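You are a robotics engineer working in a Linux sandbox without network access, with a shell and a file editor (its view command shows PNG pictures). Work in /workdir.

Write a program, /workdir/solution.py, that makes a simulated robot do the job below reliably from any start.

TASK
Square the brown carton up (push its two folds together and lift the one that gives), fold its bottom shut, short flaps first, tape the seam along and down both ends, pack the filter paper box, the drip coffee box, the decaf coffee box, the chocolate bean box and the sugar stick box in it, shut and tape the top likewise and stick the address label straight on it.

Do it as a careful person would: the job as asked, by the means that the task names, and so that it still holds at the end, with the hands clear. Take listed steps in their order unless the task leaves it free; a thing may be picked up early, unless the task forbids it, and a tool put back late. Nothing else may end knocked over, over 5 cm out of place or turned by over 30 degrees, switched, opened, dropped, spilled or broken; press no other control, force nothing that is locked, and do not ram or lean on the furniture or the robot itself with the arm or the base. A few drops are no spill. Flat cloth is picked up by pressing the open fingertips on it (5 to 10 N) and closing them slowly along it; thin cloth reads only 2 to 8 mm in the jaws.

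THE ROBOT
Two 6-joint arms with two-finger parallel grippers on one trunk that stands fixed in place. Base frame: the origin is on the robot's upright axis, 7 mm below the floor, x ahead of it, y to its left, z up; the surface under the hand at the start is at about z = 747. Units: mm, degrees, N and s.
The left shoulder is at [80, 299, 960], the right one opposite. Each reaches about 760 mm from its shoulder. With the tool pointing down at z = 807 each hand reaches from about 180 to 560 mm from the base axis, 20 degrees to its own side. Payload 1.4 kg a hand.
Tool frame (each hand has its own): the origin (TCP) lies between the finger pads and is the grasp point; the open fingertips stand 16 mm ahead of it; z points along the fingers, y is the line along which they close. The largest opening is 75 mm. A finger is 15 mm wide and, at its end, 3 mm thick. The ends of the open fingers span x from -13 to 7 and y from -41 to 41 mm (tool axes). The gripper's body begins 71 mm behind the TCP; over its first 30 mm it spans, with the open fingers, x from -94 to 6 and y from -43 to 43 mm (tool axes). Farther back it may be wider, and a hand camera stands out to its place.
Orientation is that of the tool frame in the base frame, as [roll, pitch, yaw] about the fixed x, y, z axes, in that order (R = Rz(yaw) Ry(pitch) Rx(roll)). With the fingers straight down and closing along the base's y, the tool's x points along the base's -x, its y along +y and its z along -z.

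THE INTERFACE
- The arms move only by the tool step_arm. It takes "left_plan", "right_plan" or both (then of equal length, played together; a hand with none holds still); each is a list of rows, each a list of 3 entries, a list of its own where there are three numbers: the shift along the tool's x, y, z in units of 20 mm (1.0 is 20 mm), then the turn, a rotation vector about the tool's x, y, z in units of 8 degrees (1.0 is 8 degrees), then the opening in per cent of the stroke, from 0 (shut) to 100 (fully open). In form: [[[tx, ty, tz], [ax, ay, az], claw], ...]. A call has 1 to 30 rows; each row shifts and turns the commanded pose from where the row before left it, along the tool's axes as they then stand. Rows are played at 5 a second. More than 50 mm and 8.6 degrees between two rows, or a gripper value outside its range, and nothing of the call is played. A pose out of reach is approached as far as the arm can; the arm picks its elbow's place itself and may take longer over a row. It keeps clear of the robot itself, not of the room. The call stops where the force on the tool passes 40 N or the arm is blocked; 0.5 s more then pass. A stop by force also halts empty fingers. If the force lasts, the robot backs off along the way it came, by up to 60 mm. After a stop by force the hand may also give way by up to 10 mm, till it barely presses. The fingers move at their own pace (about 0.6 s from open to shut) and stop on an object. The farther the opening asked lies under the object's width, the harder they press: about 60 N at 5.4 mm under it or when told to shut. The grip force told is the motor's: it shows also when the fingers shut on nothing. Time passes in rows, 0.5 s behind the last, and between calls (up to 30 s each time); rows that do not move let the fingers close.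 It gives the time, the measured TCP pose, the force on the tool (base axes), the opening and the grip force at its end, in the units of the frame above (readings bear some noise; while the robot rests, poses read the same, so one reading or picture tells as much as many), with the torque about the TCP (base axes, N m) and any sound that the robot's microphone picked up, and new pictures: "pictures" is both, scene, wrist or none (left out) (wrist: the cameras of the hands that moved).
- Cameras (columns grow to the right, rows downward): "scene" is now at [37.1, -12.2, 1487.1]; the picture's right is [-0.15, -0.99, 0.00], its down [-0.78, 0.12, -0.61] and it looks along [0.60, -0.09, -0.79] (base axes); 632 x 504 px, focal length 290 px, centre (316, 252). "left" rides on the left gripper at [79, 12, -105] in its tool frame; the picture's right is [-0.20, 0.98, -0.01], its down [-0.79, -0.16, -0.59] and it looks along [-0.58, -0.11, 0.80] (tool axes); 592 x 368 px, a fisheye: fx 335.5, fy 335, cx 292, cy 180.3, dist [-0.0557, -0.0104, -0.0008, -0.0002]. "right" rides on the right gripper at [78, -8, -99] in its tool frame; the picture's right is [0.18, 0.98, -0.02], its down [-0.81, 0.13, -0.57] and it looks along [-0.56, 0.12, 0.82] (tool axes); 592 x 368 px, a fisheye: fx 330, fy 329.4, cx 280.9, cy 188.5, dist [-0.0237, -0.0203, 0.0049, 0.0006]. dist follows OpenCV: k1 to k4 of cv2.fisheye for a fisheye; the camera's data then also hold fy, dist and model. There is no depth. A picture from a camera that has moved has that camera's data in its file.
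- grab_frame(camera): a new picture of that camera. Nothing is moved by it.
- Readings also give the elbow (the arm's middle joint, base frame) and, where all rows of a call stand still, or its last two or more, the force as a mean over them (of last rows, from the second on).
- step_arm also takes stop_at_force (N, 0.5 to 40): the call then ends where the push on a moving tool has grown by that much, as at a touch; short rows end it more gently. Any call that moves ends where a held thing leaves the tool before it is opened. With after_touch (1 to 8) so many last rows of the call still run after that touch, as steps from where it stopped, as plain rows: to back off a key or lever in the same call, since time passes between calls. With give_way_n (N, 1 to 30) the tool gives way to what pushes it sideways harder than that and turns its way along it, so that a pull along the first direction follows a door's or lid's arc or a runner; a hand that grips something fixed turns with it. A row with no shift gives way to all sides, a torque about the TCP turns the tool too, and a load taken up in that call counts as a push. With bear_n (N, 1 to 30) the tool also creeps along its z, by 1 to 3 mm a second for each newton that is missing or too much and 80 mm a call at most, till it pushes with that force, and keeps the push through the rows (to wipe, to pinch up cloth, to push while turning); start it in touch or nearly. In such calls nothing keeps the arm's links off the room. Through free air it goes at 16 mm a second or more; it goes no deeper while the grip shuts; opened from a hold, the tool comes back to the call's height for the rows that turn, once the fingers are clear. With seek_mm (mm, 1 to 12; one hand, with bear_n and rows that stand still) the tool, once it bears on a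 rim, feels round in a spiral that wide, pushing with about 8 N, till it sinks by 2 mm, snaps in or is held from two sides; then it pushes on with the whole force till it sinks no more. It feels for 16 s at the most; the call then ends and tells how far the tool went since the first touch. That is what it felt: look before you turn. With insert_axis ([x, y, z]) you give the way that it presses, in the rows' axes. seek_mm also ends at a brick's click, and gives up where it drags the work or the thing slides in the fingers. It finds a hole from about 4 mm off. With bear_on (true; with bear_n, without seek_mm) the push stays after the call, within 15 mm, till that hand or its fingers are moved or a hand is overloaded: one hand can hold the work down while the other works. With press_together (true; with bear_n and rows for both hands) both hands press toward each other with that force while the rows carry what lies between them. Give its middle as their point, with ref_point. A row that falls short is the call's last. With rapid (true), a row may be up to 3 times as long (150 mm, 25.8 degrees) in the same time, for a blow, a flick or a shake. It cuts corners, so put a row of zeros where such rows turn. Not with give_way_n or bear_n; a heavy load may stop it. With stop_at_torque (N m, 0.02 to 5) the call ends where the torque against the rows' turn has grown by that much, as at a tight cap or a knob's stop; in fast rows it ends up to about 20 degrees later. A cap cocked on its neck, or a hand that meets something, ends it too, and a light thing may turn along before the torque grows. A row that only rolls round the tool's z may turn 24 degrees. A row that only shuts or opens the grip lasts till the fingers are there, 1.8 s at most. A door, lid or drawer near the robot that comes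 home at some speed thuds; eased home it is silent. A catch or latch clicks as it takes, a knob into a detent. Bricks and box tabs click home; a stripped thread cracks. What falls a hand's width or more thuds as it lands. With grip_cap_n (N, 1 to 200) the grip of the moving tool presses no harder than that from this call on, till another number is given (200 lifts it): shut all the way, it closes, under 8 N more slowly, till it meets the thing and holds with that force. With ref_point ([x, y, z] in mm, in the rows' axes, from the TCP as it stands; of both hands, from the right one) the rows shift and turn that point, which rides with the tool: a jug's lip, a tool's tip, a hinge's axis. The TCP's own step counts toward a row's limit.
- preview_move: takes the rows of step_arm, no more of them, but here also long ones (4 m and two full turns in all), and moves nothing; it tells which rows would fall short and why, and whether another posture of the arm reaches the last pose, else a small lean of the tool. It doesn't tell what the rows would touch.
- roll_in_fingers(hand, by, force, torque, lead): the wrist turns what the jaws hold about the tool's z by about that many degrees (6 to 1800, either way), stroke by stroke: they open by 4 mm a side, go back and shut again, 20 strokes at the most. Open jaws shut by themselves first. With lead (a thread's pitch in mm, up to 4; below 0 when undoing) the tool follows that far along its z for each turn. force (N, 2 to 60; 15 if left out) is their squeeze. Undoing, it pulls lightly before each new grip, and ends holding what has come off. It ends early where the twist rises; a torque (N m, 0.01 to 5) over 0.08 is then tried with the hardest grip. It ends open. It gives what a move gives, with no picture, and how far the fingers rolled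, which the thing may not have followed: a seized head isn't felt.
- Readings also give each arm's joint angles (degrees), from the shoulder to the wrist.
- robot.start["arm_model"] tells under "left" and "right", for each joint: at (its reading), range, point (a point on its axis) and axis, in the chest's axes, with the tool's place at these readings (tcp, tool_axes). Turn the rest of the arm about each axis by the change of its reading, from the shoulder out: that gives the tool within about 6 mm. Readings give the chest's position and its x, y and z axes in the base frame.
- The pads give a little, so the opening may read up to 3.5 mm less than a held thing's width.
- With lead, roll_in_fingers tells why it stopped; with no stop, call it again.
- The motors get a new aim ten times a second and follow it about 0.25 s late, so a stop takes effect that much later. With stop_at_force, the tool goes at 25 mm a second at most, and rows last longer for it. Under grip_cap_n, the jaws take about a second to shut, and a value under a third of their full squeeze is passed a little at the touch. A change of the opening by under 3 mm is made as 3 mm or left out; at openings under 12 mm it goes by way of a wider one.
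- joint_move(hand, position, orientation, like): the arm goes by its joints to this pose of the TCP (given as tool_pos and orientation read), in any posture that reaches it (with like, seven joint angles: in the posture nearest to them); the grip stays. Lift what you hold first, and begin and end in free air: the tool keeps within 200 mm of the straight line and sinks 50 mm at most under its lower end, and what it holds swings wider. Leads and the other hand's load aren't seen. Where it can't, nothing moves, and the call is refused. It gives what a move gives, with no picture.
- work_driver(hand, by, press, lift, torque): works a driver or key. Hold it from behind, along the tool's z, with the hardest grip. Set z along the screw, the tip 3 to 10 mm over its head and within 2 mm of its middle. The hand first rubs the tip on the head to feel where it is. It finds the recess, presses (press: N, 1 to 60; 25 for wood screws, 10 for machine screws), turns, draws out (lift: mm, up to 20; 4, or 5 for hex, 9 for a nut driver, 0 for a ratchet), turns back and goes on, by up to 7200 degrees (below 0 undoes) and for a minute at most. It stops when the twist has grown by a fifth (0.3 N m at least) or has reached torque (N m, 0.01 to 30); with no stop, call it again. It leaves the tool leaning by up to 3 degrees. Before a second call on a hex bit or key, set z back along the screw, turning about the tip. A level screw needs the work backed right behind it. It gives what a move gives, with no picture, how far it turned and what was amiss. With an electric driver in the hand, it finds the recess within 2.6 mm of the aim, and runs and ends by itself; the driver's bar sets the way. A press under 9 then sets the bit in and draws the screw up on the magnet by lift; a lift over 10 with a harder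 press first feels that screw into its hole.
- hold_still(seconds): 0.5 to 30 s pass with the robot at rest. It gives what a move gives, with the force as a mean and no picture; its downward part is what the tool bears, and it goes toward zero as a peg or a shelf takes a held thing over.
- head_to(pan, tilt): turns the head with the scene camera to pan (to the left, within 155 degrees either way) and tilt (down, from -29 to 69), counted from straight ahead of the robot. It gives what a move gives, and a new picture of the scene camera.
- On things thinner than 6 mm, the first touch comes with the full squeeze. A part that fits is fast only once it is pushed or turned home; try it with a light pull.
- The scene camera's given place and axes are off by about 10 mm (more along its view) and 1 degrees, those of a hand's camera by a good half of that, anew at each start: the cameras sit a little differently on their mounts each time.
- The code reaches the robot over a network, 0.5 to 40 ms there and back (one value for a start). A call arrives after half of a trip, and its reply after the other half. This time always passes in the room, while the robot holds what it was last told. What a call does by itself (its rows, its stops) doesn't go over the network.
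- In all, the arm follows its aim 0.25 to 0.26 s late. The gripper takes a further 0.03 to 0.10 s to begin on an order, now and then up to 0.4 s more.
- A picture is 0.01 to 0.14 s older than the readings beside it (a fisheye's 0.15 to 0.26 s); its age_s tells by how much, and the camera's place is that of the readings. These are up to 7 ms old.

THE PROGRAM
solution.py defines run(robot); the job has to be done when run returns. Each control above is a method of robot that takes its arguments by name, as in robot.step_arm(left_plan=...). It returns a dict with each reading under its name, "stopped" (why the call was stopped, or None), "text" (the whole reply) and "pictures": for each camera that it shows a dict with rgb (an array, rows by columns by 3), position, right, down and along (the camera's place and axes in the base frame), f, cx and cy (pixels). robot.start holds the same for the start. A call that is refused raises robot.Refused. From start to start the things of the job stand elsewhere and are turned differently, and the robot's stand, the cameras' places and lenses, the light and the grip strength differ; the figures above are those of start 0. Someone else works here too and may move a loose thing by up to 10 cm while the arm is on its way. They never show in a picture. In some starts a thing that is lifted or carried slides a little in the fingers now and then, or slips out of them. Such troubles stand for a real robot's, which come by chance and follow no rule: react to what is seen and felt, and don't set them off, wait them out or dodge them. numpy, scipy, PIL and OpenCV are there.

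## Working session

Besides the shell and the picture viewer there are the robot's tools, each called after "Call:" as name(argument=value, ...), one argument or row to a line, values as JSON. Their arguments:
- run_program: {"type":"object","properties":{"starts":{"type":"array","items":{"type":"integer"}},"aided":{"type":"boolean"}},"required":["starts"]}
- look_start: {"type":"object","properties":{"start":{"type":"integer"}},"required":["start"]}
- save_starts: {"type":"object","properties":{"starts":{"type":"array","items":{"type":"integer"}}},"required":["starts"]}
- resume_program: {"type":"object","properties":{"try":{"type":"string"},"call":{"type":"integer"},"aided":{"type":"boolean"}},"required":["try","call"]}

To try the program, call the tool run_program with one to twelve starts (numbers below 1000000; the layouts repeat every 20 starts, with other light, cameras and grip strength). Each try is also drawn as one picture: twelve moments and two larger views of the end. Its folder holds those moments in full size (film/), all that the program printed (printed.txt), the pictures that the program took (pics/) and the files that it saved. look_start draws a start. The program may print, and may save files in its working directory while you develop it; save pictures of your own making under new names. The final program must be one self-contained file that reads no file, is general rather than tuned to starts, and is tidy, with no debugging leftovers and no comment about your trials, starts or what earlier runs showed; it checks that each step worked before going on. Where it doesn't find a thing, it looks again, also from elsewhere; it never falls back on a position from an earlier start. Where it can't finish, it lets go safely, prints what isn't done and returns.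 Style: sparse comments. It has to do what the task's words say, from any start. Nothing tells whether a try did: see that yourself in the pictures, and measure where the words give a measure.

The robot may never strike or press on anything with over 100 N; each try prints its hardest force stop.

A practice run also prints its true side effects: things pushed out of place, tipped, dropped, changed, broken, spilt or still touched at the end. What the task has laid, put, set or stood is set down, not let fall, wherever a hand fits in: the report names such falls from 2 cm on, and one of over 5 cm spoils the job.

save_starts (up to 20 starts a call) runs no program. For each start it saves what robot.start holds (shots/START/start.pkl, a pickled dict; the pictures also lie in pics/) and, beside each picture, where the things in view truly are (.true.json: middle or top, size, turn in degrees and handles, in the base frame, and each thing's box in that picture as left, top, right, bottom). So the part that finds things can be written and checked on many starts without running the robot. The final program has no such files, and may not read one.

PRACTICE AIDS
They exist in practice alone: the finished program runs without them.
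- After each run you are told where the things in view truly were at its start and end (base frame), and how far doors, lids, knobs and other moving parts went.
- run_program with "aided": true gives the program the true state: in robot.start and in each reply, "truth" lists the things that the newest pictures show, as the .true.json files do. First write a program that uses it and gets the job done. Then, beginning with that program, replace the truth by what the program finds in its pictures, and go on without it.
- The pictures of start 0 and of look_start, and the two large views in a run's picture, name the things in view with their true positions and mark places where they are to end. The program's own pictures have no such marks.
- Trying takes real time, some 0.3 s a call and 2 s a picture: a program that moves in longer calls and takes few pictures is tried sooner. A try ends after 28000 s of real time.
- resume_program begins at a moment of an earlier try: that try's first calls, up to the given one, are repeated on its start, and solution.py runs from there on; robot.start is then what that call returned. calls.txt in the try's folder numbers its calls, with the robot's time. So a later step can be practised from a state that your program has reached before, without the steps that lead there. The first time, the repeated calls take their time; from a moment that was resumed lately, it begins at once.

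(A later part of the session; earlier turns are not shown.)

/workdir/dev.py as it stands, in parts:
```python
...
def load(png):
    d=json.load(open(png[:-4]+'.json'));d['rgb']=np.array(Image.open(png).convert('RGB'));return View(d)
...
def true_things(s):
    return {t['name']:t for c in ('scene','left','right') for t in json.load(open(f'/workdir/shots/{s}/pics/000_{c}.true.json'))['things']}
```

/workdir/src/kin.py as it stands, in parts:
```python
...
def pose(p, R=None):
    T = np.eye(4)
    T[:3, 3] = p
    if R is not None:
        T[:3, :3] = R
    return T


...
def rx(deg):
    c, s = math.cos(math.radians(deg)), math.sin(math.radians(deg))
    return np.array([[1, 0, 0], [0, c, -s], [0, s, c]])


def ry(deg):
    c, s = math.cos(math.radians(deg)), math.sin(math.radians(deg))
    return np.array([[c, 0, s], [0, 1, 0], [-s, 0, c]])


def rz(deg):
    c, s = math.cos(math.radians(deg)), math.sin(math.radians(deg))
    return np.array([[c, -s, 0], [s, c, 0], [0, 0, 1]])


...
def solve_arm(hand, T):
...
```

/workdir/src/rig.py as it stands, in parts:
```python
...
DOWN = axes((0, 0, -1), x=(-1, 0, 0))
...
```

```bash
cd /workdir && cat src/rig.py src/calib.py exp/common.py exp/e6.py mk.sh L mont.py dev.py
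```

```text
class Trouble(Exception):
    pass


def reading(reply, hand):
    R = Rotation.from_euler("xyz", reply[hand + "_orientation"], degrees=True).as_matrix()
    return pose(reply[hand + "_tool_pos"], R)


def gap(A, B):
    return np.linalg.norm(B[:3, 3] - A[:3, 3]), np.linalg.norm(logr(A[:3, :3].T @ B[:3, :3]))


def nudge(a):
    return pose(a[:3], rotv(a[3:6]))


DOWN = axes((0, 0, -1), x=(-1, 0, 0))
STIFFNESS = np.radians([80.0, 80.0, 80.0, 10.0, 10.0, 10.0])
FRICTION = vec(0.33, 0.85, 0.6, 0.55, 0.55, 0.6)
SAG = vec(0, 0.1, 0.02, 0.35, 0.4, 0.3)
BACKLASH = vec(0.17, 0.04, 0, 0.04, 0.07, 0.05)
STROKE = 75.0


def droop(hand, q):
    weight = vec(0, 0, -10)
    lever = chain(hand, q)[-1][:3, :3] @ vec(-0.035, 0, -0.1)
    return SAG * (jacobian(hand, q).T @ np.r_[weight, np.cross(lever, weight)])


class Arm:
    """One arm: its calibration, and what it was last told."""

    def __init__(self, hand, reply):
        self.hand = hand
        self.zero = np.zeros(6)
        self.mount = inv(reading(reply, hand)) @ View(reply["pictures"][hand]).T
        self.sent = reading(reply, hand)
        self.q = solve_arm(hand, self.sent)[0]
        self.heading = np.zeros(6)
        self.trim = np.zeros(6)
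        self.push = np.zeros(6)
        self.width = min(STROKE, reply[hand + "_opening"])

    def true_pose(self, q):
        return chain(self.hand, q + self.zero + droop(self.hand, q) - BACKLASH * self.heading)[-1]

    @property
    def aim(self):
        return chain(self.hand, self.q + self.zero + droop(self.hand, self.q))[-1]

    def motor_angles(self, T):
        q, margin = solve_arm(self.hand, T)
        if margin < -0.5:
            raise Trouble("the %s hand cannot reach %s" % (self.hand, T[:3, 3].round()))
        return q - self.zero - droop(self.hand, q)

    def rows(self, T, width, push):
        """Rows toward true pose T, led so as to beat the joints' friction and to push as asked."""
        q = self.motor_angles(T)
        self.heading = np.clip(self.heading + 5 * (q - self.q), -1, 1)
        self.trim *= np.exp(-np.abs(q - self.q) / 3)
        self.q, self.width, self.push = q, width, push
        lead = (FRICTION + BACKLASH) * self.heading + self.trim + jacobian(self.hand, q).T @ push / STIFFNESS
        q = np.clip(q + lead, LIMITS[:, 0] + 0.3, LIMITS[:, 1] - 0.3)
        q[2] = max(q[2], FORE_BEND + 8)
        return chain(self.hand, q)[-1]


class Rig:
    def __init__(self, robot):
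        self.robot = robot
        self.last = robot.start
        self.arms = {h: Arm(h, robot.start) for h in HANDS}
        self.head = np.eye(4)

    def call(self, name, **kw):
        reply = getattr(self.robot, name)(**kw)
        if "left_tool_pos" in reply:
            self.last = reply
        return reply

    def joints(self, hand):
        return solve_arm(hand, reading(self.last, hand))[0]

    def at(self, hand):
        return self.arms[hand].true_pose(self.joints(hand))

    def aim(self, hand):
        return self.arms[hand].aim

    def opening(self, hand):
        return self.last[hand + "_opening"]

    def play(self, paths, **kw):
        """paths: for each hand a list of (true pose, opening in mm, wrench), all of one length."""
        goals = {h: [(self.arms[h].rows(*step), step[1]) for step in path] for h, path in paths.items()}
        marks = {h: [(self.arms[h].sent, None)] for h in paths}
        for i in range(len(next(iter(paths.values())))):
            spans = [gap(marks[h][-1][0], goals[h][i][0]) for h in paths]
            n = max(1, math.ceil(max(max(d / 49, a / 8.4) for d, a in spans)))
            for h in paths:
                A, (B, width) = marks[h][-1][0], goals[h][i]
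                marks[h] += [(blend(A, B, (k + 1) / n), width) for k in range(n)]
        total = len(next(iter(marks.values()))) - 1
        size = math.ceil(total / math.ceil(total / 30))
        for first in range(0, total, size):
            plans = {}
            for h in paths:
                part = marks[h][first:first + size + 1]
                steps = [(inv(A) @ B, width) for (A, _), (B, width) in zip(part, part[1:])]
                plans[h + "_plan"] = [[(D[:3, 3] / 20).tolist(), (logr(D[:3, :3]) / 8).tolist(),
                                       float(np.clip(100 * width / STROKE, 0, 100))] for D, width in steps]
                self.arms[h].sent = part[-1][0]
            reply = self.call("step_arm", **plans, **kw)
            if reply["stopped"]:
                for h in paths:
                    self.resync(h)
                return False
        return True

    def resync(self, hand):
        arm = self.arms[hand]
        arm.sent, arm.q = reading(self.last, hand), self.joints(hand)
        arm.trim, arm.push = np.zeros(6), np.zeros(6)

    def leg(self, hand, A, B, speed, joints):
        d, a = gap(A, B)
        n = max(1, math.ceil(max(5 * d / speed, a / min(7.5, max(2.5, speed / 12)))))
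        if not joints:
            return n, lambda s: blend(A, B, s)
        qa, qb = solve_arm(hand, A)[0], solve_arm(hand, B)[0]
        return math.ceil(1.1 * n), lambda s: chain(hand, qa + s * (qb - qa))[-1]

    def move(self, goals, speed=150, joints=False, dwell=0, **kw):
        """goals: for each hand a list of Goal; the hands pass their goals together."""
        goals = {h: [g if isinstance(g, Goal) else Goal(g) for g in (G if isinstance(G, list) else [G])]
                 for h, G in goals.items()}
        now = {h: (self.aim(h), self.arms[h].width, self.arms[h].push) for h in goals}
        paths = {h: [] for h in goals}
        for i in range(max(map(len, goals.values()))):
            stage = {h: G[min(i, len(G) - 1)] for h, G in goals.items()}
            pace = min([g.speed for g in stage.values() if g.speed] or [speed])
            for h, g in stage.items():
                self.arms[h].motor_angles(g.T)
            legs = {h: self.leg(h, now[h][0], g.T, pace, joints) for h, g in stage.items()}
            n = max([k for k, _ in legs.values()]
                    + [math.ceil(np.linalg.norm((g.push - now[h][2])[:3]) / 4) for h, g in stage.items()])
            for h, g in stage.items():
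                _, width, push = now[h]
                width = width if g.width is None else g.width
                paths[h] += [(legs[h][1](s), width, push + s * (g.push - push)) for s in np.arange(1, n + 1) / n]
                now[h] = (g.T, width, g.push)
        for h, path in paths.items():
            path += path[-1:] * dwell
            for T, _, _ in path:
                if solve_arm(h, T)[1] < -0.5:
                    raise Trouble("the %s hand cannot pass %s" % (h, T[:3, 3].round()))
        return self.play(paths, **kw)

    def go(self, hand, T, width=None, push=None, **kw):
        return self.move({hand: Goal(T, width, push)}, **kw)

    def grip(self, hand, width, **kw):
        arm = self.arms[hand]
        return self.play({hand: [(arm.aim, width, arm.push)] * 4}, **kw)

    def settle(self, *hands, within=1.2, tries=3):
        for _ in range(tries):
            off = [h for h in hands if gap(self.at(h), self.aim(h))[0] > within]
            if not off:
                break
            for h in off:
                arm = self.arms[h]
                error = arm.q + BACKLASH * arm.heading - self.joints(h)
                far = np.abs(error) > 0.1
                flip = far & (np.sign(error) * arm.heading < 0.9)
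                arm.trim = np.clip(np.where(flip, 0, arm.trim + 0.8 * error * far), -2, 2)
                arm.heading = np.where(far, np.sign(error), arm.heading)
            self.play({h: [(self.aim(h), self.arms[h].width, self.arms[h].push)] for h in off})

    def look(self, camera):
        view = View(self.call("grab_frame", camera=camera)["pictures"][camera])
        view.camera = camera
        if camera == "scene":
            view.given = view.T
            view.T = view.T @ self.head
        else:
            view.q, view.heading = self.joints(camera), self.arms[camera].heading.copy()
            view.T = self.at(camera) @ self.arms[camera].mount
        view.hands = {h: (solve_arm(h, self.at(h))[0], self.opening(h)) for h in HANDS}
        return view


class Goal:
    def __init__(self, T, width=None, push=None, speed=None):
        self.T, self.width, self.speed = T, width, speed
        self.push = np.zeros(6)
        if push is not None:
            self.push[:len(push)] = push


SURVEY = [(-6, 10, 98, 74, 62, -47), (3, -15, 111, 70, 89, -76), (10, 38, 70, 80, 88, -90), (38, 30, 84, 60, 115, -40),
          (30, 4, 125, 23, 68, -38), (29, 24, 98, 36, 112, 16), (43, 42, 57, 72, 101, 66), (44, 32, 82, 47, 98, 94),
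          (18, 10, 92, 66, 66, 60), (13, -5, 108, 68, 105, 73), (12, -4, 130, 24, 95, 2)]
PARK = (-35, 8, 100, 68, 90, 0)
FINGERTIPS = np.array([[4.6, -39.1, 16], [4.6, 39.3, 16]])


def find_fingertips(views, mount):
    """Pixels of the two open fingertips: what stays dark in all of a hand's pictures."""
    mean = cv2.resize(np.mean([v.rgb.mean(2) for v in views], 0), None, fx=4, fy=4, interpolation=cv2.INTER_CUBIC)
    eye = copy.copy(views[0])
    eye.T = mount
    found = []
    for tip in FINGERTIPS:
        end, root = (eye.project([tip, tip + (0, 0, -22)]) + 0.5) * 4 - 0.5
        way = unit(end - root)
        x0, y0 = np.maximum(end - 200, 0).astype(int)
        patch = mean[y0:y0 + 400, x0:x0 + 400]
        rows, cols = np.indices(patch.shape)
        grid = np.dstack([cols + x0, rows + y0])
        near = np.linalg.norm(grid - root, axis=2) < 70
        dark = np.percentile(patch[near], 15)
        for reach in (140, 24):
            around = (np.linalg.norm(grid - end - way * reach, axis=2) < reach * 0.7)
            level = (dark + np.median(patch[around])) / 2
            labels = cv2.connectedComponents(cv2.morphologyEx((patch < level).astype(np.uint8), cv2.MORPH_OPEN,
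                                                              np.ones((7, 7), np.uint8)))[1]
            inside = labels[near & (labels > 0)]
            if not len(inside):
                return None
            finger = grid[labels == np.bincount(inside).argmax()]
            along = finger @ way
            end = finger[along > along.max() - 8].mean(0) + 3.5 * way
            dark = np.median(patch[np.linalg.norm(grid - end + way * 36, axis=2) < 8])
        found.append((end + 0.5) / 4 - 0.5)
    return np.array(found)


def feature_tracks(views):
    sift = cv2.SIFT_create(1500, contrastThreshold=0.015)
    masks = {"scene": None}
    for h in HANDS:
        stack = np.array([cv2.GaussianBlur(v.rgb, (0, 0), 2) for v in views if v.camera == h], np.float32)
        change = stack.std(0).max(2)
        masks[h] = cv2.erode((change > 0.4 * np.median(change)).astype(np.uint8), np.ones((9, 9), np.uint8))
    found = []
    for v in views:
        points, marks = sift.detectAndCompute(cv2.cvtColor(v.rgb, cv2.COLOR_RGB2GRAY), masks[v.camera])
        rays = v.rays(np.array([p.pt for p in points]) - 0.25) @ v.T[:3, :3]
        found.append((rays, np.sqrt(marks / marks.sum(1, keepdims=True))))
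    parent = {}

    def root(a):
        while parent.setdefault(a, a) != a:
            a = parent[a]
        return a

    for i, (rays_i, marks_i) in enumerate(found):
        for j, (rays_j, marks_j) in enumerate(found[:i]):
            likeness = marks_i @ marks_j.T
            b = likeness.argmax(1)
            best = np.partition(likeness, -2, axis=1)[:, -2:]
            a = np.flatnonzero((likeness.argmax(0)[b] == np.arange(len(b))) & (1 - best[:, 1] < 0.6 * (1 - best[:, 0])))
            if len(a) < 10:
                continue
            p, q = rays_i[a], rays_j[b[a]]
            fits = cv2.findEssentialMat(p[:, :2] / p[:, 2:], q[:, :2] / q[:, 2:], np.eye(3), cv2.RANSAC, 0.995, 0.003, 200)[1]
            if fits is not None and np.count_nonzero(fits) >= 10:
                for k in a[fits[:, 0] > 0]:
                    parent[root((i, k))] = root((j, b[k]))
    groups = {}
    for key in list(parent):
        groups.setdefault(root(key), []).append(key)
    groups = [g for g in groups.values() if len(g) >= 3 and len({v for v, _ in g}) == len(g)]
    if len(groups) < 40:
        raise Trouble("the cameras see too little to be calibrated")
    seen = [(k, v, found[v][0][i]) for k, g in enumerate(groups) for v, i in g]
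    return [np.array(column) for column in zip(*seen)]


def summed(index, values, n):
    out = np.zeros((n,) + values.shape[1:])
    np.add.at(out, index, values)
    return out


def bundle_adjust(tracks, poses, extra, spread):
    """Parameters x of poses(x) that make the tracked rays meet; extra(x) adds residuals."""
    k, v, ray = tracks
    x = np.zeros(len(spread))
    nv, n = len(poses(x)), k.max() + 1
    slack = np.zeros((nv, 6))
    prior = np.r_[spread, np.tile([0.4, 0.4, 0.4, 0.08, 0.08, 0.08], nv)] ** 2
    across = np.cross([0, 1, 0], ray)
    across /= np.linalg.norm(across, axis=1, keepdims=True)
    basis = 320 * np.stack([across, np.cross(ray, across)], 1)

    def cameras(x):
        return np.array([pose(T[:3, 3] + a[:3], rotv(a[3:]) @ T[:3, :3]) for T, a in zip(poses(x), slack)])

    T = cameras(x)
    d, o = np.einsum("nij,nj->ni", T[v, :3, :3], ray), T[v, :3, 3]
    M = np.eye(3) - d[:, :, None] * d[:, None, :]
    X = np.linalg.solve(summed(k, M + 1e-4 * np.eye(3), n),
                        summed(k, np.einsum("nij,nj->ni", M, o) + 1e-4 * (o + 600 * d), n)[..., None])[..., 0]
    for step, scale in enumerate((40, 30, 30, 20, 15, 10, 8, 6, 4, 3, 2, 2, 1.5, 1, 1, 0.7, 0.7, 0.7, 0.7, 0.7)):
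        T, more = cameras(x), extra(x)
        if step % 5 == 0:
            G, E = np.zeros((6 * nv, len(x))), np.zeros((len(more), len(prior)))
            for i, small in enumerate(1e-3 * np.diag(spread)):
                S = cameras(x + small)
                G[:, i] = np.c_[S[:, :3, 3] - T[:, :3, 3], logr(S[:, :3, :3] @ T[:, :3, :3].mT)].ravel() / small[i]
                E[:, i] = (extra(x + small) - more) / small[i]
            G = np.c_[G, np.eye(6 * nv)]
        far = np.linalg.norm(X[k] - T[v, :3, 3], axis=1)
        d = (X[k] - T[v, :3, 3]) / far[:, None]
        B = basis @ T[v, :3, :3].mT
        r = np.einsum("nij,nj->ni", B, d)
        miss = np.linalg.norm(r, axis=1)
        w = (np.einsum("nij,nj,ni->n", T[v, :3, :3], ray, d) > 0) / (1 + (miss / scale) ** 2) / max(0.5, scale / 2) ** 2
        JX = B @ (np.eye(3) - d[:, :, None] * d[:, None, :]) / far[:, None, None]
        JC = np.concatenate([-JX, np.radians(np.cross(B, d[:, None, :]))], 2)
        wX, wC = w[:, None, None] * JX.mT, w[:, None, None] * JC.mT
        A = np.linalg.inv(summed(k, wX @ JX, n) + np.eye(3) / 200 ** 2)
        gX = summed(k, wX @ r[..., None], n)
        W = np.zeros((n, nv, 6, 3))
        W[k, v] = wC @ JX
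        W = W.reshape(n, 6 * nv, 3)
        H = block_diag(*summed(v, wC @ JC, nv)) - np.hstack(W @ A) @ np.hstack(W).T
        g = summed(v, wC @ r[..., None], nv).ravel() - (W @ A @ gX).sum(0).ravel()
        wE = E.T / (1 + (more / (3 * scale)) ** 2)
        change = -np.linalg.solve(G.T @ H @ G + wE @ E + np.diag(1 / prior),
                                  G.T @ g + wE @ more + np.r_[x, slack.ravel()] / prior)
        x += change[:len(x)]
        slack += change[len(x):].reshape(nv, 6)
        X -= (A @ (gX + W.mT @ (G @ change)[:, None]))[..., 0]
    return x, cameras(x), X[np.bincount(k, miss < 1, n) >= 4], np.median(miss)


def fit_calibration(rig, views):
    mounts = {h: rig.arms[h].mount for h in HANDS}
    own = {h: [v for v in views if v.camera == h] for h in HANDS}
    tips = {h: find_fingertips(own[h], mounts[h]) for h in HANDS}
    part = {"left": slice(6, 18), "right": slice(18, 30)}
    bent = [v.camera != "scene" and v.q + droop(v.camera, v.q) - BACKLASH * v.heading for v in views]

    def poses(x):
        return [v.given @ nudge(x) if v.camera == "scene" else
                chain(v.camera, q + x[part[v.camera]][6:])[-1] @ mounts[v.camera] @ nudge(x[part[v.camera]])
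                for v, q in zip(views, bent)]

    def fingertips(x):
        out = [np.zeros(1)]
        for h in HANDS:
            if tips[h] is not None:
                eye = copy.copy(own[h][0])
                eye.T = mounts[h] @ nudge(x[part[h]])
                out.append((eye.project(FINGERTIPS) - tips[h]).ravel())
        return np.concatenate(out)

    spread = np.array([6, 6, 10, 0.7, 0.7, 0.7] + [4, 4, 7, 0.7, 0.7, 0.7, 1, 1, 1, 2, 2, 2] * 2)
    x, cameras, points, miss = bundle_adjust(feature_tracks(views), poses, fingertips, spread)
    if miss > 1.0:
        raise Trouble("the cameras' pictures do not agree")
    for h in HANDS:
        rig.arms[h].mount = mounts[h] @ nudge(x[part[h]])
        rig.arms[h].zero = x[part[h]][6:]
    for v, T in zip(views, cameras):
        v.T = T
    rig.head = inv(views[-1].given) @ views[-1].T
    note("calibration", x, "miss", miss, "tips", fingertips(x), len(points))
    return points


def survey(rig):
    """Pictures from many postures, for calibrating the joints' zeros and the cameras' mounts."""
    for h in HANDS:
        rig.go(h, chain(h, vec(*PARK))[-1], STROKE, joints=True, speed=200)
    views = []
    for pan, tilt in ((25, 45), (-25, 45), (0, 56)):
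        rig.call("head_to", pan=pan, tilt=tilt)
        views.append(rig.look("scene"))
    for h in HANDS:
        for q in SURVEY:
            rig.go(h, chain(h, vec(*q))[-1], joints=True, speed=200, dwell=2)
            views.insert(0, rig.look(h))
        rig.go(h, chain(h, vec(*PARK))[-1], joints=True, speed=200)
    return views

import os, sys, json, pickle, re, atexit
np.set_printoptions(precision=1,suppress=True,linewidth=200)
START=int(re.search(r'start(\d+)',os.getcwd()).group(1)) if 'start' in os.getcwd() else -1
LOG=open('log.txt','w')
def note(*a):
    print(*a,file=LOG,flush=True)
KNOWN={}
def truth(r):
    T={t['name']:t for t in r.get('truth',[])}
    KNOWN.update(T)
    return T
def cstate(r):
    T=truth(r);s=''
    if 'brown carton' in T: c=T['brown carton'];s+='C%s y%g t%g '%(np.array(c['centre']).astype(int),c['yaw'],c['tilt'])
    for n,t in sorted(T.items()):
        if 'now' in t and abs(t['now'])>0.5: s+=''.join(w[0] for w in n.split()[2:])+'=%.0f '%t['now']
    return s
def show(R,tag,hands=HANDS):
    r=R.last
    s='%s t=%.0f '%(tag,r['time_s'])
    for h in ([hands] if isinstance(hands,str) else hands):
        s+='%s%s e%s F%s o%.0f '%(h[0],R.at(h)[:3,3].round().astype(int),(R.at(h)[:3,3]-R.aim(h)[:3,3]).round().astype(int),np.array(r[h+'_force']).round().astype(int),r[h+'_opening'])
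    known=('time_s','left','right','chest','head pan')
    extra=[l for l in r['text'].split('\n') if not l.startswith(known) and 'mean' not in l]
    note(re.sub(r'\[ +','[',re.sub(r' +',' ',s)),cstate(r),extra or '')
def save_views(views,name):
    pickle.dump([v.__dict__ for v in views],open(name,'wb'))
def calibrated(robot):
    R=Rig(robot);truth(robot.start)
    f='/workdir/cal/%d.pkl'%START
    if os.path.exists(f):
        d=pickle.load(open(f,'rb'));R.head=d['head']
        for h in HANDS: R.arms[h].zero,R.arms[h].mount=d[h]
        for h in HANDS: R.go(h, chain(h, vec(*PARK))[-1], STROKE, joints=True, speed=200)
        truth(R.call('head_to',pan=0,tilt=56))
    else:
        views=survey(R);truth(R.last)
        save_views(views,'/workdir/cal/%d_views.pkl'%START)
        t=time.time();fit_calibration(R,views);note('cpu',time.time()-t)
        pickle.dump({'head':R.head,**{h:(R.arms[h].zero,R.arms[h].mount) for h in HANDS}},open(f,'wb'))
    truth(R.call('grab_frame',camera='scene'))
    return R
def preload():
    for c in ('scene','left','right'):
        for t in json.load(open(f'/workdir/shots/{START%20}/pics/000_{c}.true.json'))['things']: KNOWN.setdefault(t['name'],t)
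def tip(p,Q): return pose(p,Q)@pose((0,0,-16))
def park(R,*hands):
    R.move({h:Goal(chain(h, vec(*PARK))[-1]) for h in hands or HANDS},joints=True,speed=200)
def run(robot):
    R=calibrated(robot);preload()
    V=[]
    R.go('right',pose((330,-120,1000),axes((0.2,1,-0.25),x=(0,0,-1))),joints=True)
    for yaw,w in ((0,75),(0,0),(-90,0),(-90,75)):
        R.go('left',pose((330,170,880),rz(yaw)@DOWN),w,joints=True,dwell=5)
        V.append(R.look('right'))
    save_views(V,'grip.pkl')
    park(R)
    c=KNOWN['brown carton'];z0=c['foot_top_z'][0]-4
    C=pose((c['centre'][0],c['centre'][1],z0),rz(c['yaw']+90))
    RL=rx(-40)@ry(-10)@DOWN
    RR=rx(15)@ry(-15)@DOWN
    L=lambda y,z: C@tip((0,y,z),RL)
    Rr=lambda y,z: C@tip((0,y,z),RR)
    R.move({'left':Goal(L(130,80),0),'right':Goal(Rr(-280,80),0)},joints=True)
    R.move({'left':L(130,0),'right':Rr(-280,0)},speed=60);show(R,'down')
    R.move({'left':Goal(L(130,0),push=(0,0,-3)),'right':Goal(Rr(-280,0),push=(0,0,-3))},dwell=2);show(R,'touch')
    zl,zr=[apply(R.at(h),(0,0,16))[2]-z0 for h in HANDS];note(zl,zr)
    R.move({'left':L(112,zl+1),'right':Rr(-262,zr+1)},speed=30,pictures='both');show(R,'in')
    def both(a,F,lift=0):
        y=-112-150*math.cos(math.radians(a));z=150*math.sin(math.radians(a))
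        d=C[:3,:3]@unit((0,112-y,-z))*F
        return Goal(L(112,zl+1),push=-d*(1,1,0)+(0,0,-1)),Goal(Rr(y,zr+z-min(a,60)/5),push=d)
    for F in (5,10):
        l,r=both(0,F);R.move({'left':l,'right':r},dwell=2);show(R,'push')
    R.call('grab_frame',camera='right');R.call('grab_frame',camera='scene')
    for a in (5,10,20,30,45,60,75,90,105,90,75,60):
        l,r=both(a,10 if a<25 else 5);R.move({'left':l,'right':r},speed=40,pictures='both' if a%30==0 else 'none');show(R,'arc %d'%a)
    R.move({'left':L(130,20),'right':Rr(-240,130)},speed=40,pictures='scene');show(R,'off')
    R.call('hold_still',seconds=10);show(R,'wait')
#!/bin/bash
cd /workdir; cat $(for f in $(cat src/ORDER); do echo src/$f.py; done) exp/common.py exp/$1.py > solution.py; python3 -m py_compile solution.py; date
#!/bin/bash
cd /workdir; for D in $(ls -d runs/* | tail -${1:-1}); do echo $D; cut -c1-${2:-260} $D/log.txt; done
import sys,glob
from PIL import Image,ImageDraw
def mont(files,out='/workdir/v/a.png',cols=3,scale=1.0,rot=False):
    ims=[Image.open(f).convert('RGB') for f in files]
    if rot: ims=[i.rotate(180) if 'scene' not in f and 'film' not in f else i for i,f in zip(ims,files)]
    ims=[i.resize((int(i.width*scale),int(i.height*scale)),Image.LANCZOS) for i in ims]
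    w=max(i.width for i in ims);h=max(i.height for i in ims)
    cols=min(cols,len(ims))
    W=Image.new('RGB',(w*cols,h*((len(ims)+cols-1)//cols)))
    for k,(i,f) in enumerate(zip(ims,files)):
        ImageDraw.Draw(i).text((3,3),f.split('/')[-1][:-4],fill=(255,255,0))
        W.paste(i,((k%cols)*w,(k//cols)*h))
    W.save(out)
if __name__=='__main__':
    a=sys.argv[1:];kw={}
    while a and '=' in a[0]:
        k,v=a.pop(0).split('=');kw[k]=v if k=='out' else eval(v)
    mont(a,**kw)
import sys,pickle,json,glob,os
for f in open('/workdir/src/ORDER').read().split():
    exec(open(f'/workdir/src/{f}.py').read())
from PIL import Image
np.set_printoptions(precision=2,suppress=True,linewidth=200)
def load(png):
    d=json.load(open(png[:-4]+'.json'));d['rgb']=np.array(Image.open(png).convert('RGB'));return View(d)
def tile(ims,cols,out='/workdir/v/a.png'):
    h=max(i.shape[0] for i in ims);w=max(i.shape[1] for i in ims)
    cols=min(cols,len(ims))
    W=np.zeros((h*((len(ims)+cols-1)//cols),w*cols,3),np.uint8)
    for k,i in enumerate(ims):
        if i.ndim==2:i=np.dstack([i]*3)
        W[(k//cols)*h:(k//cols)*h+i.shape[0],(k%cols)*w:(k%cols)*w+i.shape[1]]=i
    Image.fromarray(W).save(out)

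def note(*a): print(*a)
class FakeRobot:
    def __init__(s,n): s.start=pickle.load(open(f'/workdir/shots/{n}/start.pkl','rb'))
def load_views(f):
    out=[]
    for d in pickle.load(open(f,'rb')):
        v=View.__new__(View);v.__dict__.update(d);out.append(v)
    return out
def true_things(s):
    return {t['name']:t for c in ('scene','left','right') for t in json.load(open(f'/workdir/shots/{s}/pics/000_{c}.true.json'))['things']}
```

View /workdir/start0/pics/000_scene.png

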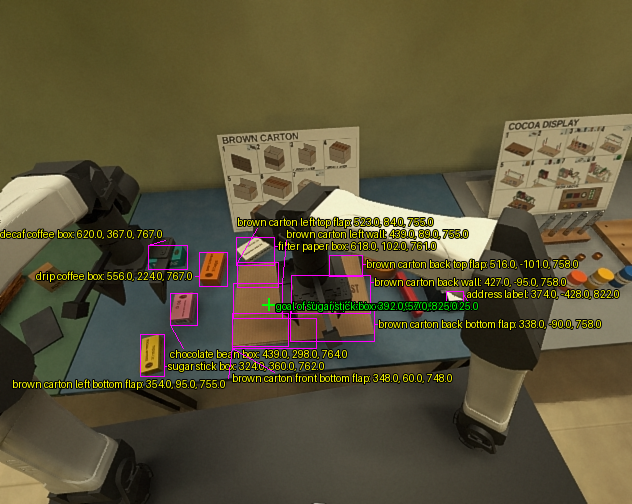

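```bash
cd /workdir && ./L 1 && cat shots/0/pics/000_scene.true.json | python3 -c "
import json,sys
d=json.load(sys.stdin)
for k,v in d.items():
    if k!='things': print(k,v)
for t in d['things']: print(t)
" && ls runs runs/008_start0 && cat runs/008_start0/calls.txt | cut -c1-100
```

```text
runs/008_start0
down t=33 l[440 193 755] e[-3 -1 0] F[-1 0 1] o0 r[408 -228 758] e[-4 1 0] F[0 -1 2] o0  C[436  54 748] y-94 t0 bw=178 lw=2  
touch t=34 l[439 193 753] e[-4 -1 -2] F[0 0 4] o0 r[408 -228 757] e[-4 1 -1] F[-1 -2 5] o0  C[436  54 748] y-94 t0 bw=178 lw=2  
-2.1112308235440196 -0.7263049095286078
in t=36 l[440 178 754] e[-1 2 0] F[1 4 2] o0 r[412 -214 759] e[-2 -3 1] F[-2 0 0] o0  C[436  50 748] y-94 t0 bw=178 lw=2 rw=2  
push t=37 l[438 173 754] e[-4 -3 0] F[0 5 1] o0 r[412 -212 758] e[-1 -1 1] F[-2 -5 2] o0  C[435  46 748] y-93 t0 bw=178 lw=2 rw=2  
push t=38 l[437 171 755] e[-4 -5 1] F[1 10 2] o0 r[412 -210 758] e[-1 1 1] F[-1 -11 3] o0  C[436  46 748] y-93 t0 bw=178 lw=2 rw=2  
arc 5 t=39 l[437 171 755] e[-4 -5 1] F[0 10 2] o0 r[411 -210 767] e[-2 0 -2] F[1 -10 -1] o0  C[435  46 751] y-94 t1 bw=178 lw=2 rw=2  
arc 10 t=40 l[437 171 755] e[-4 -5 1] F[0 10 2] o0 r[411 -210 778] e[-3 -1 -3] F[-1 -10 -1] o0  C[435  46 754] y-94 t3 bw=178 lw=2 rw=2  
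arc 20 t=42 l[437 171 755] e[-4 -5 1] F[2 9 2] o0 r[410 -207 801] e[-4 -5 -4] F[-1 -11 0] o0  C[435  47 761] y-94 t6 bw=178 lw=2 rw=2  
arc 30 t=43 l[438 173 754] e[-4 -3 1] F[1 3 1] o0 r[411 -205 821] e[-4 -14 -5] F[-2 -6 0] o0  C[436  48 767] y-94 t10 bw=178 lw=2 rw=2  
arc 45 t=44 l[438 173 754] e[-4 -3 0] F[-1 6 2] o0 r[412 -197 847] e[-5 -30 -8] F[-3 -10 0] o0  C[436  49 774] y-94 t14 bw=178 lw=2 rw=2  
arc 60 t=46 l[439 175 755] e[-3 -1 1] F[1 7 1] o0 r[413 -186 867] e[-6 -50 -8] F[-2 -14 3] o0  C[436  53 781] y-94 t17 bw=178 lw=2 rw=2  
arc 75 t=48 l[443 187 754] e[1 11 1] F[-1 10 3] o0 r[410 -167 877] e[-11 -67 -13] F[-3 -15 4] o0  C[439  68 784] y-95 t19 bw=178 lw=2 rw=2  
arc 90 t=49 l[450 201 754] e[8 25 0] F[1 14 8] o0 r[398 -146 879] e[-26 -85 -16] F[-3 -19 6] o0  C[441  85 784] y-99 t19 bw=178 lw=2 rw=2  
arc 105 t=51 l[458 210 754] e[16 34 0] F[-1 13 4] o0 r[403 -81 885] e[-24 -58 -5] F[-3 -9 13] o0  C[445  89 749] y-101 t0 bw=116 lw=64 rw=64  
arc 90 t=52 l[443 172 760] e[1 -4 6] F[0 1 0] o0 r[418 -52 889] e[-6 10 -6] F[2 0 0] o0  C[435  44 756] y-97 t1 bw=81 ftf=1 lw=99 rw=99  
arc 75 t=54 l[442 170 761] e[1 -6 7] F[0 0 1] o0 r[416 -88 886] e[-5 12 -4] F[0 0 0] o0  C[435  42 755] y-97 t2 bw=96 ftf=1 lw=84 rw=84  
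arc 60 t=55 l[440 167 759] e[-2 -9 6] F[0 0 1] o0 r[414 -121 874] e[-5 15 -1] F[2 0 1] o0  C[435  38 752] y-95 t2 bw=108 lw=72 rw=72  
off t=57 l[443 195 775] e[0 1 0] F[-1 0 0] o0 r[414 -188 887] e[-1 1 -1] F[1 0 0] o0  C[433  39 748] y-94 t0 bw=136 lw=44 rw=44  
wait t=68 l[443 195 775] e[0 1 0] F[0 -1 0] o0 r[414 -188 887] e[-1 1 -1] F[1 0 0] o0  C[433  39 748] y-94 t0 bw=136 lw=44 rw=44  
time_s 0.0
{'name': 'brown carton', 'centre': [436.0, 54.0, 748.0], 'size': [220.0, 101.0, 4.0], 'yaw': -94.0, 'tilt': 0, 'foot_top_z': [747.0, 750.0]}
{'name': 'filter paper box', 'centre': [618.0, 102.0, 761.0], 'size': [100.0, 55.0, 28.0], 'yaw': 123.0, 'tilt': 0, 'foot_top_z': [747.0, 775.0], 'box': [236, 237, 274, 265]}
{'name': 'brown carton inside', 'top': [392.0, 57.0, 825.0], 'size': [208.0, 138.0], 'yaw': -94.0}
{'name': 'drip coffee box', 'centre': [556.0, 224.0, 767.0], 'size': [95.0, 52.0, 40.0], 'yaw': -10.0, 'tilt': 0, 'foot_top_z': [747.0, 787.0], 'box': [199, 252, 227, 286]}
{'name': 'decaf coffee box', 'centre': [620.0, 367.0, 767.0], 'size': [95.0, 52.0, 40.0], 'yaw': 90.0, 'tilt': 0, 'foot_top_z': [747.0, 787.0], 'box': [148, 245, 187, 269]}
{'name': 'chocolate bean box', 'centre': [439.0, 298.0, 764.0], 'size': [75.0, 48.0, 34.0], 'yaw': 178.0, 'tilt': 0, 'foot_top_z': [747.0, 781.0], 'box': [170, 293, 197, 325]}
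{'name': 'sugar stick box', 'centre': [324.0, 360.0, 762.0], 'size': [85.0, 40.0, 30.0], 'yaw': 8.0, 'tilt': 0, 'foot_top_z': [747.0, 777.0], 'box': [140, 334, 164, 376]}
{'name': 'address label', 'centre': [374.0, -428.0, 822.0], 'size': [76.0, 100.0, 0.0], 'yaw': -94.0, 'tilt': 0, 'foot_top_z': [821.0, 823.0], 'box': [446, 291, 463, 301]}
{'name': 'brown carton back bottom flap', 'centre': [338.0, -90.0, 758.0], 'handles': [[306.0, -124.0, 758.0]], 'moves': 'turns', 'axis': [-0.06, -1.0, 0.0], 'pivot': [377.0, -92.0, 758.0], 'now': 0.0, 'shut_open': [90.0, 0.0], 'box': [290, 307, 374, 341]}
{'name': 'brown carton front bottom flap', 'centre': [348.0, 60.0, 748.0], 'handles': [[320.0, 97.0, 748.0]], 'moves': 'turns', 'axis': [0.06, 1.0, 0.0], 'pivot': [386.0, 57.0, 748.0], 'now': 0.0, 'shut_open': [90.0, 0.0], 'box': [232, 318, 316, 348]}
{'name': 'brown carton back wall', 'centre': [427.0, -95.0, 758.0], 'moves': 'turns', 'axis': [-1.0, 0.06, 0.0], 'pivot': [420.0, -205.0, 756.0], 'now': 178.0, 'shut_open': [90.0, 0.0], 'box': [291, 275, 370, 313]}
{'name': 'brown carton left bottom flap', 'centre': [354.0, 95.0, 755.0], 'handles': [[323.0, 72.0, 756.0]], 'moves': 'turns', 'axis': [-0.06, -1.0, 0.03], 'pivot': [392.0, 92.0, 755.0], 'now': 0.0, 'shut_open': [90.0, 0.0], 'box': [232, 313, 288, 346]}
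{'name': 'brown carton left wall', 'centre': [439.0, 89.0, 755.0], 'moves': 'turns', 'axis': [-1.0, 0.06, 0.0], 'pivot': [434.0, 14.0, 756.0], 'now': 2.0, 'shut_open': [90.0, 0.0], 'box': [233, 283, 282, 318]}
{'name': 'brown carton back top flap', 'centre': [516.0, -101.0, 758.0], 'handles': [[545.0, -103.0, 758.0]], 'moves': 'turns', 'axis': [0.06, 1.0, 0.0], 'pivot': [478.0, -99.0, 758.0], 'now': 0.0, 'shut_open': [90.0, 0.0], 'box': [329, 255, 362, 276]}
{'name': 'brown carton front top flap', 'centre': [525.0, 49.0, 748.0], 'handles': [[555.0, 47.0, 748.0]], 'moves': 'turns', 'axis': [-0.06, -1.0, 0.0], 'pivot': [487.0, 51.0, 748.0], 'now': 0.0, 'shut_open': [90.0, 0.0]}
{'name': 'brown carton left top flap', 'centre': [523.0, 84.0, 755.0], 'handles': [[553.0, 82.0, 755.0]], 'moves': 'turns', 'axis': [0.06, 1.0, -0.03], 'pivot': [485.0, 86.0, 755.0], 'now': 0.0, 'shut_open': [90.0, 0.0], 'box': [237, 262, 278, 287]}
runs:
002_start0
003_start0
004_start18
005_start0
006_start1
006_start9
007_start0
007_start12
007_start18
007_start3
008_start0

runs/008_start0:
calls.txt
film
film.png
grip.pkl
log.txt
pics
printed.txt
solution.py
1 1.9 s step_arm
2 5.1 s step_arm
3 6.2 s head_to
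4 6.2 s grab_frame
5 10.7 s step_arm
6 14.9 s step_arm
7 14.9 s grab_frame
8 16.8 s step_arm
9 16.8 s grab_frame
10 21.1 s step_arm
11 21.2 s grab_frame
12 23.1 s step_arm
13 23.1 s grab_frame
14 27.9 s step_arm
15 31.3 s step_arm
16 33.2 s step_arm
17 34.3 s step_arm
18 35.6 s step_arm
19 37.0 s step_arm
20 38.3 s step_arm
21 38.3 s grab_frame
22 38.3 s grab_frame
23 39.3 s step_arm
24 40.2 s step_arm
25 41.5 s step_arm
26 42.9 s step_arm
27 44.4 s step_arm
28 46.0 s step_arm
29 47.6 s step_arm
30 49.1 s step_arm
31 50.7 s step_arm
32 52.2 s step_arm
33 53.8 s step_arm
34 55.3 s step_arm
35 57.2 s step_arm
36 67.8 s hold_still
```

View /workdir/runs/008_start0/film.png

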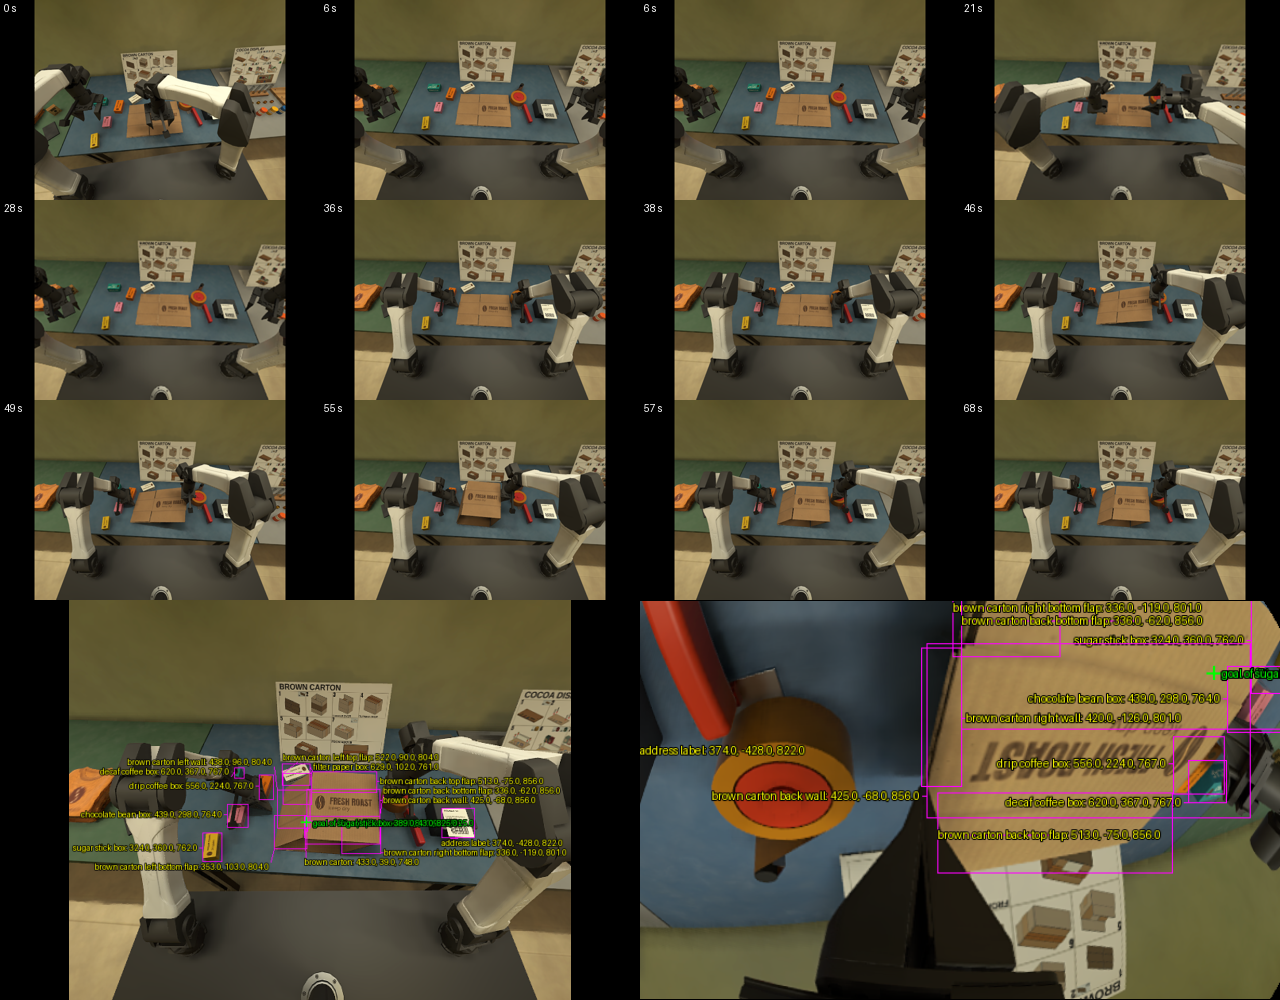

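```bash
cd /workdir && cat runs/008_start0/printed.txt; python3 - <<'E'
from dev import *
for s in range(20):
    T=true_things(s)
    o='%2d '%s
    for n in ['brown carton','tape gun','address label','filter paper box','drip coffee box','decaf coffee box','chocolate bean box','sugar stick box']:
        m=[t for k,t in T.items() if k==n or (n=='tape gun' and 'gun' in k)]
        if m: t=m[0];o+='%s(%d,%d,%d) '%(n[:3],t['centre'][0],t['centre'][1],t['yaw'])
        else: o+=n[:3]+'? '
    print(o)
E
```

```text
 0 bro(436,54,-94) tap? add(374,-428,-94) fil(618,102,123) dri(556,224,-10) dec(620,367,90) cho(439,298,178) sug(324,360,8) 
 1 bro(354,103,-84) tap? add(371,-383,-84) fil(308,304,111) dri(225,457,-135) dec(415,260,167) cho(363,435,42) sug(210,302,-25) 
 2 bro(474,69,-86) tap? add(472,-417,-86) fil(576,374,-96) dri(398,393,10) dec(638,207,67) cho(309,209,112) sug(455,257,112) 
 3 bro? tap(467,-182,-4) add(539,-366,-76) fil(716,393,-115) dri(608,492,43) dec(312,315,-84) cho(344,473,62) sug(660,116,47) 
 4 bro(341,190,-76) tap(466,-151,-11) add(306,-327,-80) fil(581,535,-145) dri(589,383,47) dec(331,420,13) cho(456,446,-18) sug(461,378,176) 
 5 bro(448,-3,-103) tap? add(453,-534,-120) fil(717,216,69) dri(381,185,-86) dec(511,231,34) cho(672,30,59) sug(629,-82,164) 
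 6 bro(364,28,-81) tap? add(323,-442,-118) fil(612,305,68) dri(251,254,71) dec(486,280,80) cho(557,-51,-75) sug(367,349,-88) 
 7 bro? tap(556,-143,-24) add(415,-304,-100) fil(532,593,11) dri(362,331,91) dec(548,450,-42) cho(418,573,-76) sug(717,562,-6) 
 8 bro? tap(465,-218,-16) add(369,-383,-115) fil(658,33,79) dri(444,505,-165) dec(719,417,-49) cho(692,243,107) sug(383,409,69) 
 9 bro(366,93,-99) tap(472,-210,-4) add(419,-400,-72) fil(404,397,-178) dri(315,480,-75) dec(260,307,-156) cho(590,344,56) sug(449,294,-65) 
10 bro(391,27,-94) tap? add(320,-512,-88) fil(277,240,21) dri(318,398,101) dec(520,273,-7) cho(475,165,-22) sug(514,363,55) 
11 bro(444,29,-73) tap? add(537,-470,-102) fil(346,245,-111) dri(657,179,-15) dec(597,368,-159) cho(489,391,97) sug(518,215,179) 
12 bro(280,79,-79) tap? add(305,-480,-111) fil(360,432,28) dri(377,313,-94) dec(479,166,111) cho(286,245,-6) sug(581,259,-60) 
13 bro(428,175,-72) tap(466,-186,15) add(380,-372,-72) fil(425,499,-152) dri(292,434,-10) dec(433,380,36) cho(568,323,143) sug(235,265,68) 
14 bro(522,123,-91) tap(553,-222,9) add(481,-361,-91) fil(623,397,-27) dri(528,298,-19) dec(510,453,-164) cho(700,188,25) sug(405,401,147) 
15 bro(404,87,-77) tap? add(441,-405,-101) fil(512,452,-61) dri(732,356,-79) dec(548,263,20) cho(644,258,92) sug(351,238,174) 
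16 bro? tap(492,-253,-7) add(592,-439,-75) fil(467,252,-142) dri(695,86,-82) dec(611,336,14) cho(472,468,-146) sug(672,237,15) 
17 bro? tap(473,-171,22) add(473,-351,-102) fil(316,493,-42) dri(563,357,-92) dec(559,493,-62) cho(406,351,61) sug(265,384,64) 
18 bro(433,101,-99) tap(346,-264,20) add(332,-408,-88) fil(270,292,-4) dri(602,326,-34) dec(404,416,-22) cho(243,152,-4) sug(464,303,2) 
19 bro(453,51,-79) tap? add(488,-471,-81) fil(604,338,106) dri(490,414,-164) dec(624,152,144) cho(452,256,63) sug(346,280,2) 
```

```bash
cd /workdir && python3 - <<'E'
from dev import *
T=true_things(4)
for k,t in T.items():
    if 'carton' not in k and 'box' not in k: print(t)
# gun nose down, roller axis along x; grasp tilt th toward nose
def tool(roller,yaw,lean,th,gx=-40):
    Rg=rz(yaw)@rx(-lean)@np.column_stack([(0,0,-1),(0,-1,0),(-1,0,0)])
    G=pose(roller,Rg)@pose((-155,48,0))
    return G@pose((gx,-18,0),ry(-th)@DOWN)
for th in (0,20,40):
  for z in (772,860,937):
    print('th',th,'z',z)
    for x in (350,420,490):
        print('  x',x,[[int(solve_arm('right',tool((x,y,z),0,l,th))[1]) for l in (-30,0,30,60)] for y in (-150,0,150)])
E
```

```text
{'name': 'address label', 'centre': [306.0, -327.0, 806.0], 'size': [76.0, 100.0, 0.0], 'yaw': -80.0, 'tilt': 0, 'foot_top_z': [805.0, 807.0], 'box': [-56, 61, 23, 166]}
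{'name': 'red tape gun', 'centre': [466.0, -151.0, 760.0], 'size': [307.0, 125.0, 58.0], 'yaw': -11.0, 'tilt': 0, 'foot_top_z': [731.0, 789.0], 'handles': [[371.0, -151.0, 760.0]], 'box': [112, 102, 192, 289]}
th 0 z 772
  x 350 [[-76, -62, -32, -17], [-32, -62, -32, -2], [-32, -62, -32, -2]]
  x 420 [[-40, -62, -32, -9], [-32, -62, -32, -2], [-32, -62, -32, -2]]
  x 490 [[-32, -62, -32, -2], [-32, -62, -32, -2], [-32, -62, -32, -12]]
th 0 z 860
  x 350 [[-32, -62, -32, -2], [-32, -62, -32, -2], [-32, -62, -32, -2]]
  x 420 [[-32, -62, -32, -2], [-32, -62, -32, -2], [-32, -62, -32, -2]]
  x 490 [[-32, -62, -32, -2], [-32, -62, -32, -2], [-32, -62, -32, -9]]
th 0 z 937
  x 350 [[-32, -62, -32, -2], [-32, -62, -32, -2], [-32, -62, -32, -2]]
  x 420 [[-32, -62, -32, -2], [-32, -62, -32, -2], [-32, -62, -32, -2]]
  x 490 [[-32, -62, -32, -2], [-32, -62, -32, -2], [-32, -62, -32, -11]]
th 20 z 772
  x 350 [[-30, -42, -49, -50], [-14, -24, -26, -15], [-3, -11, -11, -68]]
  x 420 [[-31, -49, -58, -36], [-20, -35, -47, -58], [-11, -24, -32, -58]]
  x 490 [[-32, -52, -51, -23], [-23, -42, -59, -40], [-16, -32, -47, -61]]
th 20 z 860
  x 350 [[-30, -42, -49, -50], [-14, -24, -26, -15], [-3, -11, -14, -71]]
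  x 420 [[-31, -49, -58, -36], [-20, -35, -47, -58], [-11, -24, -32, -62]]
  x 490 [[-32, -52, -51, -23], [-23, -42, -59, -40], [-16, -32, -47, -61]]
th 20 z 937
  x 350 [[-30, -42, -49, -50], [-14, -24, -26, -26], [-3, -11, -28, -79]]
  x 420 [[-31, -49, -58, -36], [-20, -35, -47, -58], [-11, -24, -32, -71]]
  x 490 [[-32, -52, -51, -23], [-23, -42, -59, -40], [-16, -32, -47, -63]]
th 40 z 772
  x 350 [[-40, -32, -17, 3], [-11, -9, 0, -37], [1, 1, -36, -103]]
  x 420 [[-39, -41, -35, -17], [-18, -21, -15, -34], [-5, -9, -41, -108]]
  x 490 [[-39, -46, -47, -40], [-22, -29, -28, -41], [-11, -17, -48, -116]]
th 40 z 860
  x 350 [[-40, -32, -17, -9], [-11, -9, 0, -46], [1, 1, -49, -106]]
  x 420 [[-39, -41, -35, -17], [-18, -21, -15, -40], [-5, -9, -53, -112]]
  x 490 [[-39, -46, -47, -40], [-22, -29, -28, -47], [-11, -17, -61, -120]]
th 40 z 937
  x 350 [[-40, -32, -17, -24], [-11, -9, -24, -53], [1, 1, -65, -114]]
  x 420 [[-39, -41, -35, -17], [-18, -21, -17, -50], [-5, -9, -69, -120]]
  x 490 [[-39, -46, -47, -40], [-22, -29, -28, -58], [-11, -17, -76, -128]]
```

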